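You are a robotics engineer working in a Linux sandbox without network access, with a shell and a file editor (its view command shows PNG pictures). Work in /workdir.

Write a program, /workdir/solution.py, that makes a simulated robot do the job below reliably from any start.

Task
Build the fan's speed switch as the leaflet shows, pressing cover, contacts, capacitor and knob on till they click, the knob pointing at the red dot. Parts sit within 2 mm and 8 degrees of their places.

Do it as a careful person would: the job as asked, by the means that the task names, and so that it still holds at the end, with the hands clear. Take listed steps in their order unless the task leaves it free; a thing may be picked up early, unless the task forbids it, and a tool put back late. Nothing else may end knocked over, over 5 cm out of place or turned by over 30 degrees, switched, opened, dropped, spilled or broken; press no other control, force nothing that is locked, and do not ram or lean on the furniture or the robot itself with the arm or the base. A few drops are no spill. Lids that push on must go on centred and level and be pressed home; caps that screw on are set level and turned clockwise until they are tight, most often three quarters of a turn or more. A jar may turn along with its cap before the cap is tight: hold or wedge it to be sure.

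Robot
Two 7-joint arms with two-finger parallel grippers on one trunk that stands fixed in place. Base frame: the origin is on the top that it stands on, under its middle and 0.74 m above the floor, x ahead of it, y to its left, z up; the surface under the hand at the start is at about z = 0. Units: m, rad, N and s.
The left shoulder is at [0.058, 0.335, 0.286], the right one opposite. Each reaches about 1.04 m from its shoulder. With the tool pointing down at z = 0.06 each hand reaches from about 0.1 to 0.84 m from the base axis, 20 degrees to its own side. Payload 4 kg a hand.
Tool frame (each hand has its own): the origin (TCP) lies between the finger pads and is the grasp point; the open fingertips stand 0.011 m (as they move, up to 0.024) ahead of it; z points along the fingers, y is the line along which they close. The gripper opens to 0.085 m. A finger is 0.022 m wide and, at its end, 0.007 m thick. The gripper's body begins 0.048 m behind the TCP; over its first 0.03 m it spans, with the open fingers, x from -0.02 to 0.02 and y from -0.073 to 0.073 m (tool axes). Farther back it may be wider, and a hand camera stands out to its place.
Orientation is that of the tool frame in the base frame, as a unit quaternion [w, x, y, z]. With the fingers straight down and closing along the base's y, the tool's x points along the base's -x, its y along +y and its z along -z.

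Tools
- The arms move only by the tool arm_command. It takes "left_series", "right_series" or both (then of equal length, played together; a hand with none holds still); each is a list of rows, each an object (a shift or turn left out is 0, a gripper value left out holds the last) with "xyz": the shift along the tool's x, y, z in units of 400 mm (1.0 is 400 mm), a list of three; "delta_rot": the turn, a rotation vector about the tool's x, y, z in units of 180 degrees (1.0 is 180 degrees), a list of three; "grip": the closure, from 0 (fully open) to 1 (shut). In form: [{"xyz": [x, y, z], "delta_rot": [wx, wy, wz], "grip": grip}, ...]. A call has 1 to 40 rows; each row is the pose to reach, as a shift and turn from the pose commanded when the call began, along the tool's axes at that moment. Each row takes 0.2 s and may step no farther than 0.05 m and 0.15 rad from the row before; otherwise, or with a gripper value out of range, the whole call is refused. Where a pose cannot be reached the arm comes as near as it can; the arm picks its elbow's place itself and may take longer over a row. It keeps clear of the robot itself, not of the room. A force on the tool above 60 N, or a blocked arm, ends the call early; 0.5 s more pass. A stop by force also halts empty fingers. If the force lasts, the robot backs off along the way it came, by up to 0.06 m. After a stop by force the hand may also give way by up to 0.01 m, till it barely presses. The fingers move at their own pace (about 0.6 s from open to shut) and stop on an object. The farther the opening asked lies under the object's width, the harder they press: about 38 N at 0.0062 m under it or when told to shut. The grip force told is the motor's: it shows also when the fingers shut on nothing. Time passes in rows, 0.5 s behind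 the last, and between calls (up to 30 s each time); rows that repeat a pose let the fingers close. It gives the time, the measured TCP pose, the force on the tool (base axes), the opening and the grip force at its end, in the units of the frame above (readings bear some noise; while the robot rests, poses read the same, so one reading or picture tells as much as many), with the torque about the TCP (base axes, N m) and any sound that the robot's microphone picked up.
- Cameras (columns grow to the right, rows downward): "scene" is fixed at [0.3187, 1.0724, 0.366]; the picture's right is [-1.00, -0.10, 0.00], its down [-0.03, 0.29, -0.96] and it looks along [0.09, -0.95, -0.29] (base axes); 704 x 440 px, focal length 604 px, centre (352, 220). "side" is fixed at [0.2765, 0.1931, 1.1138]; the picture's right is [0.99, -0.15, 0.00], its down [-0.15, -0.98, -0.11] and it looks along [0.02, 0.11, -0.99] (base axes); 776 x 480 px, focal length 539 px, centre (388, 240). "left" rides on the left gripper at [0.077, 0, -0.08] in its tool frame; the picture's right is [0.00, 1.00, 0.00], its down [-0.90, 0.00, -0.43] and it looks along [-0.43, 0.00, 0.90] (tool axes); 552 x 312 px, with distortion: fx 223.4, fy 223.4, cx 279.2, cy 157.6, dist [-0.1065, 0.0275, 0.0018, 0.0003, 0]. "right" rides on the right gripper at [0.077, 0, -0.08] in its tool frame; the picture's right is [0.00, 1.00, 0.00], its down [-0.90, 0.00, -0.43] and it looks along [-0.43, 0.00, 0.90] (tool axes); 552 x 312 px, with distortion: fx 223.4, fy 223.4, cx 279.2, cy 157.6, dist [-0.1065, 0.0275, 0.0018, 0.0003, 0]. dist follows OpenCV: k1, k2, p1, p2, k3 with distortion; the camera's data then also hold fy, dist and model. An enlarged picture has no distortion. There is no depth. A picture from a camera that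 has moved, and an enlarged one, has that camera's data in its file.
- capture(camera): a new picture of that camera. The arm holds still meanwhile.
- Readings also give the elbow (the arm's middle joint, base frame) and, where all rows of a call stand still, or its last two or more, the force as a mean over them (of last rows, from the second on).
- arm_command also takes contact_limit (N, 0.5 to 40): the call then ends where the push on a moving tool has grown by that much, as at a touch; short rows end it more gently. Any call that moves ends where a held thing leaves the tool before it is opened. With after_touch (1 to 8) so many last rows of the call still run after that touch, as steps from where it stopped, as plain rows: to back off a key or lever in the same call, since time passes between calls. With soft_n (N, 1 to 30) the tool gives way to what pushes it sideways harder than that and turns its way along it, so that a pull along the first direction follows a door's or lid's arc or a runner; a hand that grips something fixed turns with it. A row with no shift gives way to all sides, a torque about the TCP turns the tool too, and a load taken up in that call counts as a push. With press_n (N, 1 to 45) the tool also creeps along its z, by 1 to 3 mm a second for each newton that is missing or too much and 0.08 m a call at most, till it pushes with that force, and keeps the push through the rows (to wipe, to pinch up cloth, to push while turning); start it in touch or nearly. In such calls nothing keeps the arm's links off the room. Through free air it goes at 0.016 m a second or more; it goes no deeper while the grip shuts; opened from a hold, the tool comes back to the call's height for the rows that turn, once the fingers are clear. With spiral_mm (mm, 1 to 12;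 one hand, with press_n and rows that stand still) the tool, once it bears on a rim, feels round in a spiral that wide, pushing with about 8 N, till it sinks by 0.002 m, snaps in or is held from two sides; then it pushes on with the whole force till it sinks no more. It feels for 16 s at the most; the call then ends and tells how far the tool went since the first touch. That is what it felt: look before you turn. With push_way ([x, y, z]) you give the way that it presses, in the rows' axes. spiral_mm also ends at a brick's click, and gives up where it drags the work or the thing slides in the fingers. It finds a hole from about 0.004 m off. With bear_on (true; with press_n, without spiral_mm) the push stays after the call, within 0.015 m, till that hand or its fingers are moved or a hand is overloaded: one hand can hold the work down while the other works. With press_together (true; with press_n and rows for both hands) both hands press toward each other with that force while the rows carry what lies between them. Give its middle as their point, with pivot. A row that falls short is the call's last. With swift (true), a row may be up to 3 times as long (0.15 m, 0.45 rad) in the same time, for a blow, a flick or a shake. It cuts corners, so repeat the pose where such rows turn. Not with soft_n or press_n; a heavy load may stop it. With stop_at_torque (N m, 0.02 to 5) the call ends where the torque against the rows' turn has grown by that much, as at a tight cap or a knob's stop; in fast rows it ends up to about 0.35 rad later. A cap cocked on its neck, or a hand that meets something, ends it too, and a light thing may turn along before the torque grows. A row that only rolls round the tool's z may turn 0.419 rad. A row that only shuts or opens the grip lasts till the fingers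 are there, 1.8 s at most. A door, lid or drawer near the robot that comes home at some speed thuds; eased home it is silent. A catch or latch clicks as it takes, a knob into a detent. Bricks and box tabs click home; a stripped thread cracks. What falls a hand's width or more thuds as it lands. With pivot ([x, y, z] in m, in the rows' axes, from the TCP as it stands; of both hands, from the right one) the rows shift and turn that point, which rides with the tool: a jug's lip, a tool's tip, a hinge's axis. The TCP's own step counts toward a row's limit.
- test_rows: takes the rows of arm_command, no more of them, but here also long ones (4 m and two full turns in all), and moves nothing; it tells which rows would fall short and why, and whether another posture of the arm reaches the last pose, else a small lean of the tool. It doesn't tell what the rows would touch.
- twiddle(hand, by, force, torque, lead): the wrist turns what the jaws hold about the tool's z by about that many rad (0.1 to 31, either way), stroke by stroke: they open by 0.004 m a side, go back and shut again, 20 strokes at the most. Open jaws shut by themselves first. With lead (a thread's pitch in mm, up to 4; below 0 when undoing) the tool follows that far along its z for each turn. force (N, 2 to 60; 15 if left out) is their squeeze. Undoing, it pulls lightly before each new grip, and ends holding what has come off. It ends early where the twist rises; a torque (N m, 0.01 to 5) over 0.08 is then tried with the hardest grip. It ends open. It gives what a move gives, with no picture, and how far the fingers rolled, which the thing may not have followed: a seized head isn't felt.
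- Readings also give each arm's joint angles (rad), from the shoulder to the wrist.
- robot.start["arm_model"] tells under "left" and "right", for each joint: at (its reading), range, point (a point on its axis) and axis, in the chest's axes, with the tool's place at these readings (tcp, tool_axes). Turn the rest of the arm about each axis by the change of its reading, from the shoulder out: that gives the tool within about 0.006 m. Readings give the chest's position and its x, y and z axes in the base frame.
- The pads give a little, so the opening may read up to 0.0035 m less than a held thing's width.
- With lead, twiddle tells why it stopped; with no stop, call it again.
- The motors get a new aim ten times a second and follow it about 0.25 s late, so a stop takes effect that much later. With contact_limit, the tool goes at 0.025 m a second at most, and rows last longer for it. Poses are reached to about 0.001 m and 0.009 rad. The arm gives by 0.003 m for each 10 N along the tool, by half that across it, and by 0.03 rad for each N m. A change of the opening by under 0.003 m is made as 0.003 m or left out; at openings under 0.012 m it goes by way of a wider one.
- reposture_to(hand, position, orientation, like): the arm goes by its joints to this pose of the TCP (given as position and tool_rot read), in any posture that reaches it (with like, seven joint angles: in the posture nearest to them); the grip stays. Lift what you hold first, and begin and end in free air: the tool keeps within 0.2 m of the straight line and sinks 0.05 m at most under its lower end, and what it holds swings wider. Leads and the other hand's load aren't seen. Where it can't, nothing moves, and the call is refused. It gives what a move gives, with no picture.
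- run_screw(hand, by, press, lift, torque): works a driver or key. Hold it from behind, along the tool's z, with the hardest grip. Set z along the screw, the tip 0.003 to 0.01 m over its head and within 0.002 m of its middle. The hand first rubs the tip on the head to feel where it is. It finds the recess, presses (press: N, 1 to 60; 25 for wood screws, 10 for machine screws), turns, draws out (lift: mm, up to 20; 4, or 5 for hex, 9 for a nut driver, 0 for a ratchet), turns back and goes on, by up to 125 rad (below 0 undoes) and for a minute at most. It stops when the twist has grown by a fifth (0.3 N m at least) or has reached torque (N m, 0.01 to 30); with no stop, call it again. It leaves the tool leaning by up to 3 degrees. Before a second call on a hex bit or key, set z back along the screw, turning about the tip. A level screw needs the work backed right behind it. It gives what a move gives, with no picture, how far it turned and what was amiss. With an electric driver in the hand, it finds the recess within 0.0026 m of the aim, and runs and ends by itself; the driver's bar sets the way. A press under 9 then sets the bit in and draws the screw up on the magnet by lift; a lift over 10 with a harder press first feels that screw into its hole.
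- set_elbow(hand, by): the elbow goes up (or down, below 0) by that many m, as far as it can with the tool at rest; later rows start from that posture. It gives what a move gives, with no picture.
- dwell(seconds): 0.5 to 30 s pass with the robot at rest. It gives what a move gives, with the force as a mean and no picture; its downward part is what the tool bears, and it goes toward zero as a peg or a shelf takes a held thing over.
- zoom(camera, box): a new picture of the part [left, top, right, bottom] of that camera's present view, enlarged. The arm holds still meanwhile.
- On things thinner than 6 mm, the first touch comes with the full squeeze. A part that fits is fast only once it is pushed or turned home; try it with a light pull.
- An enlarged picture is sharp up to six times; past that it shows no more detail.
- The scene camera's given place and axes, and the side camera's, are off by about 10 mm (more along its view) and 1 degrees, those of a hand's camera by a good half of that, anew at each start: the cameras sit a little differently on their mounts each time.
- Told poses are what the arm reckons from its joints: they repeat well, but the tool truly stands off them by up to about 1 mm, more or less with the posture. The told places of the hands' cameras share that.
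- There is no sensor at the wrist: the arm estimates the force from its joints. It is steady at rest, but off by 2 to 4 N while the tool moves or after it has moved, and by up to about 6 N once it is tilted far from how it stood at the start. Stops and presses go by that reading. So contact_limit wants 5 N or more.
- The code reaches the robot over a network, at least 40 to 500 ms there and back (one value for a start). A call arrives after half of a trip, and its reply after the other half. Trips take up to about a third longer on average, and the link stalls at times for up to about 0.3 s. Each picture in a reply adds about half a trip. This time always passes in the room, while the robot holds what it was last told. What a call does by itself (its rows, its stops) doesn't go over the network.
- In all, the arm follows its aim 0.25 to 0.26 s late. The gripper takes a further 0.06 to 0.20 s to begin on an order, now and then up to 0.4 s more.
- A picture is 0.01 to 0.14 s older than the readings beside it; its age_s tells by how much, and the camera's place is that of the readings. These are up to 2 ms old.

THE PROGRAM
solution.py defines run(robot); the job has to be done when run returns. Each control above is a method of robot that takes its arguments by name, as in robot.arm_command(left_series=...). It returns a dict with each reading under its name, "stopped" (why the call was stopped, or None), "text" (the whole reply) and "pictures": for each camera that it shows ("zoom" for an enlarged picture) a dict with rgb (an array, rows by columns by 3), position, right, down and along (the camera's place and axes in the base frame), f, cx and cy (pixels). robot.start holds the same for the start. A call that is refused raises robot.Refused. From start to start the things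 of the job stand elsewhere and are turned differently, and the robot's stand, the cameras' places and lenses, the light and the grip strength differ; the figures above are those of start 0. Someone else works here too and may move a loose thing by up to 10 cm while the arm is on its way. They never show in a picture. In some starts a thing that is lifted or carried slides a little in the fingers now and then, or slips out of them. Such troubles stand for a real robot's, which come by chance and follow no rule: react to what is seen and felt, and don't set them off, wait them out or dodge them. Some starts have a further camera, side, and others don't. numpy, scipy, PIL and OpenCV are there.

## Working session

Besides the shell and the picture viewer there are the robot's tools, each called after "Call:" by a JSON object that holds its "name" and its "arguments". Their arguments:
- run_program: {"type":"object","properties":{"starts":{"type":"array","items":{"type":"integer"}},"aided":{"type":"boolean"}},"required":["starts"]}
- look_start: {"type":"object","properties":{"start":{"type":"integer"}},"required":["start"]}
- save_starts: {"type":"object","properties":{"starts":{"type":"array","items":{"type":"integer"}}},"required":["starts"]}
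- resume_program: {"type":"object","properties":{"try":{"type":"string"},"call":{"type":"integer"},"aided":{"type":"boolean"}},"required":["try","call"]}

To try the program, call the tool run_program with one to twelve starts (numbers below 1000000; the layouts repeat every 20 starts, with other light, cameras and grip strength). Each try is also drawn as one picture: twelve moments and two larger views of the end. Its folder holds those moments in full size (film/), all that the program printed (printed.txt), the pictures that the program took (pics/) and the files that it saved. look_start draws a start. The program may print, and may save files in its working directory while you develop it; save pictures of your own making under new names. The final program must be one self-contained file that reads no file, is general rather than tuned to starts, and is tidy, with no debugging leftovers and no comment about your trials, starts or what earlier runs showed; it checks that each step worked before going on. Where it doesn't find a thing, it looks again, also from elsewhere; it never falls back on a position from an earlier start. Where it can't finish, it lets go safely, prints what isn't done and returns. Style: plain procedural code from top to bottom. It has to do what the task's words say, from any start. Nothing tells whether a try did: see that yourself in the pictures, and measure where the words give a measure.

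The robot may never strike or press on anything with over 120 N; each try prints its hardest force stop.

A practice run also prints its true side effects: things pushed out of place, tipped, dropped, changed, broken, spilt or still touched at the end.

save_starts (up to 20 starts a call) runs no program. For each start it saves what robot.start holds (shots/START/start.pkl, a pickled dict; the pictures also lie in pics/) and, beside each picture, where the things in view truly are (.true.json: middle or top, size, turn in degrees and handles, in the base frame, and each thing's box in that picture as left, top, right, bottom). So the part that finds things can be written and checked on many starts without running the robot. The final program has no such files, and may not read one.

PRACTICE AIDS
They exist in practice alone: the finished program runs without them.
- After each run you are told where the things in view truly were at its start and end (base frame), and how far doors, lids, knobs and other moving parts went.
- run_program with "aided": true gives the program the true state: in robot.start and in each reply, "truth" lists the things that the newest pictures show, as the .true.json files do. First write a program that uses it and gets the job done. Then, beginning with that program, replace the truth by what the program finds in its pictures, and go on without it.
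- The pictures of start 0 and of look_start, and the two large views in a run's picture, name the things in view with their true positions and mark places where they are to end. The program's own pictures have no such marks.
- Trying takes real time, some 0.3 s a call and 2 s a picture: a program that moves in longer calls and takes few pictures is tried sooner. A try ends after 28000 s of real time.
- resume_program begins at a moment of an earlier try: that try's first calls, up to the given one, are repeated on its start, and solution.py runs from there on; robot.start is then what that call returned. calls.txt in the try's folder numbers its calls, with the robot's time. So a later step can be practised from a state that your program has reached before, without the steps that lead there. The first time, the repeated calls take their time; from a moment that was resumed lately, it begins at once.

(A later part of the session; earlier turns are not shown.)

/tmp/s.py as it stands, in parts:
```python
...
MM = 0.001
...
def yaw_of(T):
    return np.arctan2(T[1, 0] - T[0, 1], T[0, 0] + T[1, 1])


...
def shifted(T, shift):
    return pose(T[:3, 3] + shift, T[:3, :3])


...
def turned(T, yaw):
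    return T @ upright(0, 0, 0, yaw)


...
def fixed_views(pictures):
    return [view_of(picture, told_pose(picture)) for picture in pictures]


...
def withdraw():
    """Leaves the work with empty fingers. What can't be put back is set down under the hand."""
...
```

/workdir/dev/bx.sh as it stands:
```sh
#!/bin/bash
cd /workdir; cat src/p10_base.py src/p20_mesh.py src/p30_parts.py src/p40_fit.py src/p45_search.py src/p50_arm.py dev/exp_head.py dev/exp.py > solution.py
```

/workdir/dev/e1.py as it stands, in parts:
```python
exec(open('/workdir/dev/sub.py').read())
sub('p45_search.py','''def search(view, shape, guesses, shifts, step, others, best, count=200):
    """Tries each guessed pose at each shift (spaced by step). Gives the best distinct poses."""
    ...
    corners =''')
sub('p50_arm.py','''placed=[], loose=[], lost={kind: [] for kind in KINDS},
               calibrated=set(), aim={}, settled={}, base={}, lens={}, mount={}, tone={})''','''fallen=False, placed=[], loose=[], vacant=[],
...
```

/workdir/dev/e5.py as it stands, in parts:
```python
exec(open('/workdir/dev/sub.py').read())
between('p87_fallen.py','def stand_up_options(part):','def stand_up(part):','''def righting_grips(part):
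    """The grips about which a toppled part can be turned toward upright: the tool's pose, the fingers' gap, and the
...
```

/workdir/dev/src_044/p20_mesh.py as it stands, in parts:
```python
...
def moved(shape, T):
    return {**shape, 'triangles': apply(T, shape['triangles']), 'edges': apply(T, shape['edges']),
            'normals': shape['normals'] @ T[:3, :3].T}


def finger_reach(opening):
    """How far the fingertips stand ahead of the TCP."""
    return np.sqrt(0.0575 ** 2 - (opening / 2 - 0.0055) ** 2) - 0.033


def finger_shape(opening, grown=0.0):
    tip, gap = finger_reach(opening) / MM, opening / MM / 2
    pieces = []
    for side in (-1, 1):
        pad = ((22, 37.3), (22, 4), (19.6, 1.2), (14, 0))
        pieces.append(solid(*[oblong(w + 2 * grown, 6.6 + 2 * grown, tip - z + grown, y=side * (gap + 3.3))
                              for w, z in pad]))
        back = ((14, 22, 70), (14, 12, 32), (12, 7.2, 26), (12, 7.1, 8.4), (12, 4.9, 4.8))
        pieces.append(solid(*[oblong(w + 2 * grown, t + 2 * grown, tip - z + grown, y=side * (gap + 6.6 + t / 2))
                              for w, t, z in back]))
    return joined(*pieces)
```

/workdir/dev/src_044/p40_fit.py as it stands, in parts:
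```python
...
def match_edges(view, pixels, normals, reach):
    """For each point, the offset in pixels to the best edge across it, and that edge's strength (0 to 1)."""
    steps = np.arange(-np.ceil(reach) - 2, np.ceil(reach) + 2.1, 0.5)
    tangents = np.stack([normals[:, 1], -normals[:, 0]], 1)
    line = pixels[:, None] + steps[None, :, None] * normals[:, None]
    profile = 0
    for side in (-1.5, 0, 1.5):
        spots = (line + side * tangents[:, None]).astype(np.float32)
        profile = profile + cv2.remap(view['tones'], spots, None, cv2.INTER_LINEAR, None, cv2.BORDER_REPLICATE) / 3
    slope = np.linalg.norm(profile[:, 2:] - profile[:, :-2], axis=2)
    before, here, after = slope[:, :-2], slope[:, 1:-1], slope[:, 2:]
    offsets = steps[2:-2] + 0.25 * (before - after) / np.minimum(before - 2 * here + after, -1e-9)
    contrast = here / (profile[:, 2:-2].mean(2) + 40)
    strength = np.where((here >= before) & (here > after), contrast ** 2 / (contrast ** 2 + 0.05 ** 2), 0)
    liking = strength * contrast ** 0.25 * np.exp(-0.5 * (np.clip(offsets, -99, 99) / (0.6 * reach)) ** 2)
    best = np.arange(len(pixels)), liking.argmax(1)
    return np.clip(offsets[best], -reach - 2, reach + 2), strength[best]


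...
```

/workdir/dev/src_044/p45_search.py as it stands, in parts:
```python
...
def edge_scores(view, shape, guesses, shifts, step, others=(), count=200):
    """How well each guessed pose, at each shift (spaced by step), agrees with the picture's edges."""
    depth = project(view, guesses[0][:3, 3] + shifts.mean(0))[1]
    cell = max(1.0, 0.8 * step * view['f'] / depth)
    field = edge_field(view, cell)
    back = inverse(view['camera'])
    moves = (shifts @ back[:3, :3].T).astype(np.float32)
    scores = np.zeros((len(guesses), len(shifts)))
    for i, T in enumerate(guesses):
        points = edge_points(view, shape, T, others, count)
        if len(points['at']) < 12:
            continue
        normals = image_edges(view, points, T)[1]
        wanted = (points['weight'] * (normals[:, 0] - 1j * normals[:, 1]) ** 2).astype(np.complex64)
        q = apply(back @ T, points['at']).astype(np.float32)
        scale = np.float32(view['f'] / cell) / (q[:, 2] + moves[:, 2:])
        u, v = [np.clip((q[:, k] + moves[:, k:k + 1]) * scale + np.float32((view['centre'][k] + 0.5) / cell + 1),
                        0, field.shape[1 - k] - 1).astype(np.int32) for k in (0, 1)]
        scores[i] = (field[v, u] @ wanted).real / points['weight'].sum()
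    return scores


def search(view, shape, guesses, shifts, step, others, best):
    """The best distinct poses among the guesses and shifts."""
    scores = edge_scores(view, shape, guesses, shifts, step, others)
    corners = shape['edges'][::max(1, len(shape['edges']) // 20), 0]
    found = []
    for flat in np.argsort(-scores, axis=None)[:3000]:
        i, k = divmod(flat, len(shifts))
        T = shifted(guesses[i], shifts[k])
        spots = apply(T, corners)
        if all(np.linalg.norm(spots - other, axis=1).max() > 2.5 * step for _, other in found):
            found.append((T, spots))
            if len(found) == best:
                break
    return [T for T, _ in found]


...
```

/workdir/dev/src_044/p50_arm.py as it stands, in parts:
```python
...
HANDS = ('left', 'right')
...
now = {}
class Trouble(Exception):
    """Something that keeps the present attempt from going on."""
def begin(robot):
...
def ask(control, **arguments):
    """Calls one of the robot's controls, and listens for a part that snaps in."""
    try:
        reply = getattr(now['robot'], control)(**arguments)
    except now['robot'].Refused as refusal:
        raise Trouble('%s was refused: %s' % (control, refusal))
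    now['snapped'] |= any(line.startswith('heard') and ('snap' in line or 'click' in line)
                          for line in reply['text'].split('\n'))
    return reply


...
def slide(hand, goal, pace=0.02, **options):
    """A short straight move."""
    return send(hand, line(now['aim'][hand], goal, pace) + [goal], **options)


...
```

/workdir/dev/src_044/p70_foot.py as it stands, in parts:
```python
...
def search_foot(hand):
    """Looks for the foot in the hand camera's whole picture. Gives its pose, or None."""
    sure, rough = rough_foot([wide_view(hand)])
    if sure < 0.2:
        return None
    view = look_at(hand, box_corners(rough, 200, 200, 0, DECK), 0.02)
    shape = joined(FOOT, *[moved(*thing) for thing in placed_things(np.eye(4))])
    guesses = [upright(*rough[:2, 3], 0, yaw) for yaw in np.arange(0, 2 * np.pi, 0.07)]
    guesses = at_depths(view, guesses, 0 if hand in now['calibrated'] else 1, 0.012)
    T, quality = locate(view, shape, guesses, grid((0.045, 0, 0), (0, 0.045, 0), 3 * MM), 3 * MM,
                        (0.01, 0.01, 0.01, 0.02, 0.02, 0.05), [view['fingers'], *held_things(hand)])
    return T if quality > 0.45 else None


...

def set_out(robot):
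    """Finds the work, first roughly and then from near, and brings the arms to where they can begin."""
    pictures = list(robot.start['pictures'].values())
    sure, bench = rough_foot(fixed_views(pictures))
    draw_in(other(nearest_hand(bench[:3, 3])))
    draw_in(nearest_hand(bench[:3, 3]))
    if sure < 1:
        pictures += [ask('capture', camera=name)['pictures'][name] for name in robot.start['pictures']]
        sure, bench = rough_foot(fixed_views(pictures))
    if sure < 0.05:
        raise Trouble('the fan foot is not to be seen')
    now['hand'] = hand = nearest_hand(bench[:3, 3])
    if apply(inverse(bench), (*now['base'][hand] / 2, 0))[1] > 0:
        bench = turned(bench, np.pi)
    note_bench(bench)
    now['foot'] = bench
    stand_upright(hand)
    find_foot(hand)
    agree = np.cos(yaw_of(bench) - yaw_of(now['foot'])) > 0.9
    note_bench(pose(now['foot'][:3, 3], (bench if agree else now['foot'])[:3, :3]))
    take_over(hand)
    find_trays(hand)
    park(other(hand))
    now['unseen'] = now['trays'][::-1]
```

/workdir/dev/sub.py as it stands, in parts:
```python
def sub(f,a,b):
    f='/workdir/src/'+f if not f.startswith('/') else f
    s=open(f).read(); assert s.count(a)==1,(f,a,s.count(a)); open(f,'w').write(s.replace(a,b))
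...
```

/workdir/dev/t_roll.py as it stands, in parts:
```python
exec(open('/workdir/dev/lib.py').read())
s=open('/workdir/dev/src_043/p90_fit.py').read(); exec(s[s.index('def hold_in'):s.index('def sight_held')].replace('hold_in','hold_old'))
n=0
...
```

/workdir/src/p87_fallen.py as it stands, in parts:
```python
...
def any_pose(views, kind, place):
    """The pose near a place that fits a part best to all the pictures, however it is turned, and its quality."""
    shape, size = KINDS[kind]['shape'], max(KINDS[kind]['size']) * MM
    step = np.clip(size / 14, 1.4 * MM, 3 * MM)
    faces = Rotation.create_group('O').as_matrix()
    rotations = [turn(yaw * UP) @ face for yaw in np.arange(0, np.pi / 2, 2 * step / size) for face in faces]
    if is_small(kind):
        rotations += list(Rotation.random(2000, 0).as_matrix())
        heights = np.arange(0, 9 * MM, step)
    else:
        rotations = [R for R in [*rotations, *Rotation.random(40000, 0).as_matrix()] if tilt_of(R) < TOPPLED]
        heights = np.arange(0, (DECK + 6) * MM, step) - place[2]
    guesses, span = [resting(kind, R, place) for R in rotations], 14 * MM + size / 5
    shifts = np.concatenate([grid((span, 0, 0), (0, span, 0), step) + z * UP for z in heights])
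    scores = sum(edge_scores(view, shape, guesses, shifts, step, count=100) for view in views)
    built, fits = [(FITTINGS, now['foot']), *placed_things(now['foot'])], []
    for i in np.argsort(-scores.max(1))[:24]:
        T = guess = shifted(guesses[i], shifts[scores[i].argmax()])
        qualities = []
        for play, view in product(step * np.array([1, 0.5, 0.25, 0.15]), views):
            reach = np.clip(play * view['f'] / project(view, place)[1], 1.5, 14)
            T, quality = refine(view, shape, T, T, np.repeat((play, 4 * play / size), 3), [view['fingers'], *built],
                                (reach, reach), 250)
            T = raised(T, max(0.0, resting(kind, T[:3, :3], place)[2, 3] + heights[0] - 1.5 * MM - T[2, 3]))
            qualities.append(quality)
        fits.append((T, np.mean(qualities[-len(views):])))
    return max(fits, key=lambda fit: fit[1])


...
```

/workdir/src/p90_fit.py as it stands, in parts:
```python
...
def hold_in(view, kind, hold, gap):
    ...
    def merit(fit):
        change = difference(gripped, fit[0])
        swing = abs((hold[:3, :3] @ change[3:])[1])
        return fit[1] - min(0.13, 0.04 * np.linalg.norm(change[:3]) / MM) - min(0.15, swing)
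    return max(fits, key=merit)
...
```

```bash
cd /workdir; cat > /tmp/ed.py <<'EOF'
exec(open('/workdir/dev/sub.py').read())
sub('p87_fallen.py','T = guess = shifted(guesses[i], shifts[scores[i].argmax()])\n        qualities = []','T, qualities = shifted(guesses[i], shifts[scores[i].argmax()]), []')
sub('p20_mesh.py','def finger_reach(opening):','def finger_reach(gap):')
sub('p20_mesh.py','(opening / 2 - 0.0055)','(gap / 2 - 0.0055)')
sub('p20_mesh.py','''def finger_shape(opening, grown=0.0):
    tip, gap = finger_reach(opening) / MM, opening / MM / 2''','''def finger_shape(gap, grown=0.0):
    tip, half = finger_reach(gap) / MM, gap / MM / 2''')
sub('p20_mesh.py','side * (gap + 3.3)','side * (half + 3.3)')
sub('p20_mesh.py','side * (gap + 6.6 + t / 2)','side * (half + 6.6 + t / 2)')
sub('p40_fit.py','    line = pixels[:, None] + steps','    across = pixels[:, None] + steps')
sub('p40_fit.py','spots = (line + side','spots = (across + side')
sub('p45_search.py',"        wanted = (points['weight']","        expected = (points['weight']")
sub('p45_search.py','field[v, u] @ wanted','field[v, u] @ expected')
sub('p45_search.py','spots - other, axis=1).max() > 2.5 * step for _, other in found','spots - known, axis=1).max() > 2.5 * step for _, known in found')
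sub('p50_arm.py','''any(line.startswith('heard') and ('snap' in line or 'click' in line)
                          for line in reply''','''any(text.startswith('heard') and ('snap' in text or 'click' in text)
                          for text in reply''')
sub('p70_foot.py','moved(*thing) for thing in placed_things','moved(*placed) for placed in placed_things')
sub('p90_fit.py','''        swing = abs((hold[:3, :3] @ change[3:])[1])
        return fit[1] - min(0.13, 0.04 * np.linalg.norm(change[:3]) / MM) - min(0.15, swing)''','''        swung = abs((hold[:3, :3] @ change[3:])[1])
        return fit[1] - min(0.13, 0.04 * np.linalg.norm(change[:3]) / MM) - min(0.15, swung)''')
sub('p70_foot.py','''def set_out(robot):''','''def side_glances():
    """Pictures from both hands' cameras, turned to either side of where they stand."""
    pictures = []
    for hand in HANDS:
        start = now['aim'][hand]
        for yaw in (-0.9, 0.9):
            slide(hand, turned(start, yaw))
            pictures.append(ask('capture', camera=hand)['pictures'][hand])
        slide(hand, start)
    return pictures


def set_out(robot):''')
sub('p70_foot.py','''    if sure < 0.05:
        raise Trouble('the fan foot is not to be seen')
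    now['hand'] = hand''','''    if sure < 0.05:
        sure, bench = rough_foot(fixed_views(pictures + side_glances()))
    if sure < 0.05:
        raise Trouble('the fan foot is not to be seen')
    now['hand'] = hand''')
EOF
python /tmp/ed.py; awk 'length>120 {print FILENAME": "FNR}' src/*.py
cat > dev/x_glance.py <<'EOF'

# experiment: the fixed cameras show nothing; stop after the set-out
_rf=rough_foot; NRF=[0]
def rough_foot(views):
    NRF[0]+=1
    if NRF[0]<=2:
        s,b=_rf(views); print('normal',round(float(s),2),np.round(b[:2,3],2),round(np.degrees(yaw_of(b)))); return 0.0,b
    if NRF[0]==3:
        s,b=_rf(views[-4:]); print('glances',round(float(s),2),np.round(b[:2,3],2),round(np.degrees(yaw_of(b)))); return s,b
    return _rf(views)
def run(robot):
    begin(robot); set_out(robot); print('foot',np.round(now['foot'][:3,3],3)); withdraw()
EOF
dev/b.sh dev/x_glance.py
```

```text
(no output)
```

Call:
{"name": "run_program", "arguments": {"starts": [0,1,18], "aided": true}}

```text
start 0: the program ran to its end; ended at 62 s after 45 calls; force stops 0; side effects: none; picture: runs/047_start0/film.png
truly, at the start (base frame, m): weighted fan foot middle [0.346, 0.22, 0.025], turned -131.0 degrees; key spring middle [0.536, 0.464, 0.011], turned -118.0 degrees; red switch key middle [0.549, 0.357, 0.017], turned -118.0 degrees; key spring middle [0.515, 0.426, 0.011], turned -118.0 degrees; white switch key middle [0.59, 0.435, 0.017], turned -118.0 degrees; key spring middle [0.494, 0.387, 0.011], turned -118.0 degrees; yellow switch key middle [0.528, 0.319, 0.017], turned -118.0 degrees; key spring middle [0.473, 0.348, 0.011], turned -118.0 degrees; blue switch key middle [0.57, 0.396, 0.017], turned -118.0 degrees; latch bar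 middle [0.622, 0.343, 0.012], turned -118.0 degrees; contact block middle [0.211, 0.115, 0.016], turned -135.0 degrees; contact block middle [0.172, 0.076, 0.016], turned -135.0 degrees; contact block middle [0.132, 0.036, 0.016], turned -135.0 degrees; switch cover middle [0.265, -0.018, 0.014], turned -135.0 degrees; capacitor middle [0.243, 0.067, 0.019], turned -135.0 degrees; timer knob middle [0.18, 0.005, 0.013], turned -135.0 degrees
truly, at the end (base frame, m): weighted fan foot middle [0.346, 0.22, 0.025], turned -131.0 degrees; key spring middle [0.536, 0.464, 0.011], turned -118.0 degrees; red switch key middle [0.549, 0.357, 0.017], turned -118.0 degrees; key spring middle [0.515, 0.426, 0.011], turned -118.0 degrees; white switch key middle [0.59, 0.435, 0.017], turned -118.0 degrees; key spring middle [0.494, 0.387, 0.011], turned -118.0 degrees; yellow switch key middle [0.528, 0.319, 0.017], turned -118.0 degrees; key spring middle [0.473, 0.348, 0.011], turned -118.0 degrees; blue switch key middle [0.57, 0.396, 0.017], turned -118.0 degrees; latch bar middle [0.622, 0.343, 0.012], turned -118.0 degrees; contact block middle [0.211, 0.115, 0.016], turned -135.0 degrees; contact block middle [0.172, 0.076, 0.016], turned -135.0 degrees; contact block middle [0.132, 0.036, 0.016], turned -135.0 degrees; switch cover middle [0.265, -0.018, 0.014], turned -135.0 degrees; capacitor middle [0.243, 0.067, 0.019], turned -135.0 degrees; timer knob middle [0.18, 0.005, 0.013], turned -135.0 degrees
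normal 2.5 [0.35 0.22] 45
normal 2.51 [0.35 0.22] 45
glances 2.24 [0.34 0.2 ] 42
foot [0.347 0.22  0.   ]

start 1: the program ran to its end; ended at 62 s after 48 calls; force stops 0; side effects: none; picture: runs/047_start1/film.png
truly, at the start (base frame, m): weighted fan foot middle [0.232, -0.088, 0.025], turned -101.0 degrees; key spring middle [0.155, 0.219, 0.011], turned -88.0 degrees; red switch key middle [0.219, 0.133, 0.017], turned -88.0 degrees; key spring middle [0.156, 0.175, 0.011], turned -88.0 degrees; white switch key middle [0.217, 0.221, 0.017], turned -88.0 degrees; key spring middle [0.157, 0.131, 0.011], turned -88.0 degrees; yellow switch key middle [0.221, 0.089, 0.017], turned -88.0 degrees; key spring middle [0.159, 0.087, 0.011], turned -88.0 degrees; blue switch key middle [0.218, 0.177, 0.017], turned -88.0 degrees; latch bar middle [0.291, 0.158, 0.012], turned -88.0 degrees; contact block middle [0.168, -0.269, 0.016], turned -90.0 degrees; contact block middle [0.168, -0.325, 0.016], turned -90.0 degrees; contact block middle [0.168, -0.381, 0.016], turned -90.0 degrees; switch cover middle [0.3, -0.325, 0.014], turned -90.0 degrees; capacitor middle [0.224, -0.281, 0.019], turned -90.0 degrees; timer knob middle [0.224, -0.369, 0.013], turned -90.0 degrees
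truly, at the end (base frame, m): weighted fan foot middle [0.232, -0.088, 0.025], turned -101.0 degrees; key spring middle [0.155, 0.219, 0.011], turned -88.0 degrees; red switch key middle [0.219, 0.133, 0.017], turned -88.0 degrees; key spring middle [0.156, 0.175, 0.011], turned -88.0 degrees; white switch key middle [0.217, 0.221, 0.017], turned -88.0 degrees; key spring middle [0.157, 0.131, 0.011], turned -88.0 degrees; yellow switch key middle [0.221, 0.089, 0.017], turned -88.0 degrees; key spring middle [0.159, 0.087, 0.011], turned -88.0 degrees; blue switch key middle [0.218, 0.177, 0.017], turned -88.0 degrees; latch bar middle [0.291, 0.158, 0.012], turned -88.0 degrees; contact block middle [0.168, -0.269, 0.016], turned -90.0 degrees; contact block middle [0.168, -0.325, 0.016], turned -90.0 degrees; contact block middle [0.168, -0.381, 0.016], turned -90.0 degrees; switch cover middle [0.3, -0.325, 0.014], turned -90.0 degrees; capacitor middle [0.224, -0.281, 0.019], turned -90.0 degrees; timer knob middle [0.224, -0.369, 0.013], turned -90.0 degrees
normal 2.35 [ 0.24 -0.09] 84
normal 2.35 [ 0.24 -0.09] 84
glances 2.29 [ 0.24 -0.1 ] 78
foot [ 0.232 -0.089  0.   ]

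start 18: the program ran to its end; ended at 65 s after 49 calls; force stops 0; side effects: none; picture: runs/047_start18/film.png
truly, at the start (base frame, m): weighted fan foot middle [0.368, -0.184, 0.025], turned -56.0 degrees; key spring middle [0.127, 0.005, 0.011], turned -44.0 degrees; red switch key middle [0.234, -0.011, 0.017], turned -44.0 degrees; key spring middle [0.159, -0.026, 0.011], turned -44.0 degrees; white switch key middle [0.17, 0.05, 0.017], turned -44.0 degrees; key spring middle [0.191, -0.056, 0.011], turned -44.0 degrees; yellow switch key middle [0.266, -0.041, 0.017], turned -44.0 degrees; key spring middle [0.223, -0.086, 0.011], turned -44.0 degrees; blue switch key middle [0.202, 0.019, 0.017], turned -44.0 degrees; latch bar middle [0.267, 0.056, 0.012], turned -44.0 degrees; contact block middle [0.447, -0.357, 0.016], turned -46.0 degrees; contact block middle [0.486, -0.397, 0.016], turned -46.0 degrees; contact block middle [0.525, -0.437, 0.016], turned -46.0 degrees; switch cover middle [0.581, -0.305, 0.014], turned -46.0 degrees; capacitor middle [0.496, -0.326, 0.019], turned -46.0 degrees; timer knob middle [0.557, -0.39, 0.013], turned -46.0 degrees
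truly, at the end (base frame, m): weighted fan foot middle [0.368, -0.184, 0.025], turned -56.0 degrees; key spring middle [0.127, 0.005, 0.011], turned -44.0 degrees; red switch key middle [0.234, -0.011, 0.017], turned -44.0 degrees; key spring middle [0.159, -0.026, 0.011], turned -44.0 degrees; white switch key middle [0.17, 0.05, 0.017], turned -44.0 degrees; key spring middle [0.191, -0.056, 0.011], turned -44.0 degrees; yellow switch key middle [0.266, -0.041, 0.017], turned -44.0 degrees; key spring middle [0.223, -0.086, 0.011], turned -44.0 degrees; blue switch key middle [0.202, 0.019, 0.017], turned -44.0 degrees; latch bar middle [0.267, 0.056, 0.012], turned -44.0 degrees; contact block middle [0.447, -0.357, 0.016], turned -46.0 degrees; contact block middle [0.486, -0.397, 0.016], turned -46.0 degrees; contact block middle [0.525, -0.437, 0.016], turned -46.0 degrees; switch cover middle [0.581, -0.305, 0.014], turned -46.0 degrees; capacitor middle [0.496, -0.326, 0.019], turned -46.0 degrees; timer knob middle [0.557, -0.39, 0.013], turned -46.0 degrees
normal 2.46 [ 0.35 -0.17] 126
normal 2.46 [ 0.35 -0.17] 126
glances 1.98 [ 0.37 -0.19] 123
foot [ 0.368 -0.184  0.   ]
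```

```bash
cd /workdir; cat src/p*.py > solution.py; cp solution.py dev/solution_048.py; rm -rf dev/src_048; cp -r src dev/src_048; python -c "import ast;ast.parse(open('solution.py').read())"; wc -l solution.py; grep -n "open(\|pickle\|truth\|log(" solution.py | grep -v "np.log"
```

```text
2006 solution.py
```

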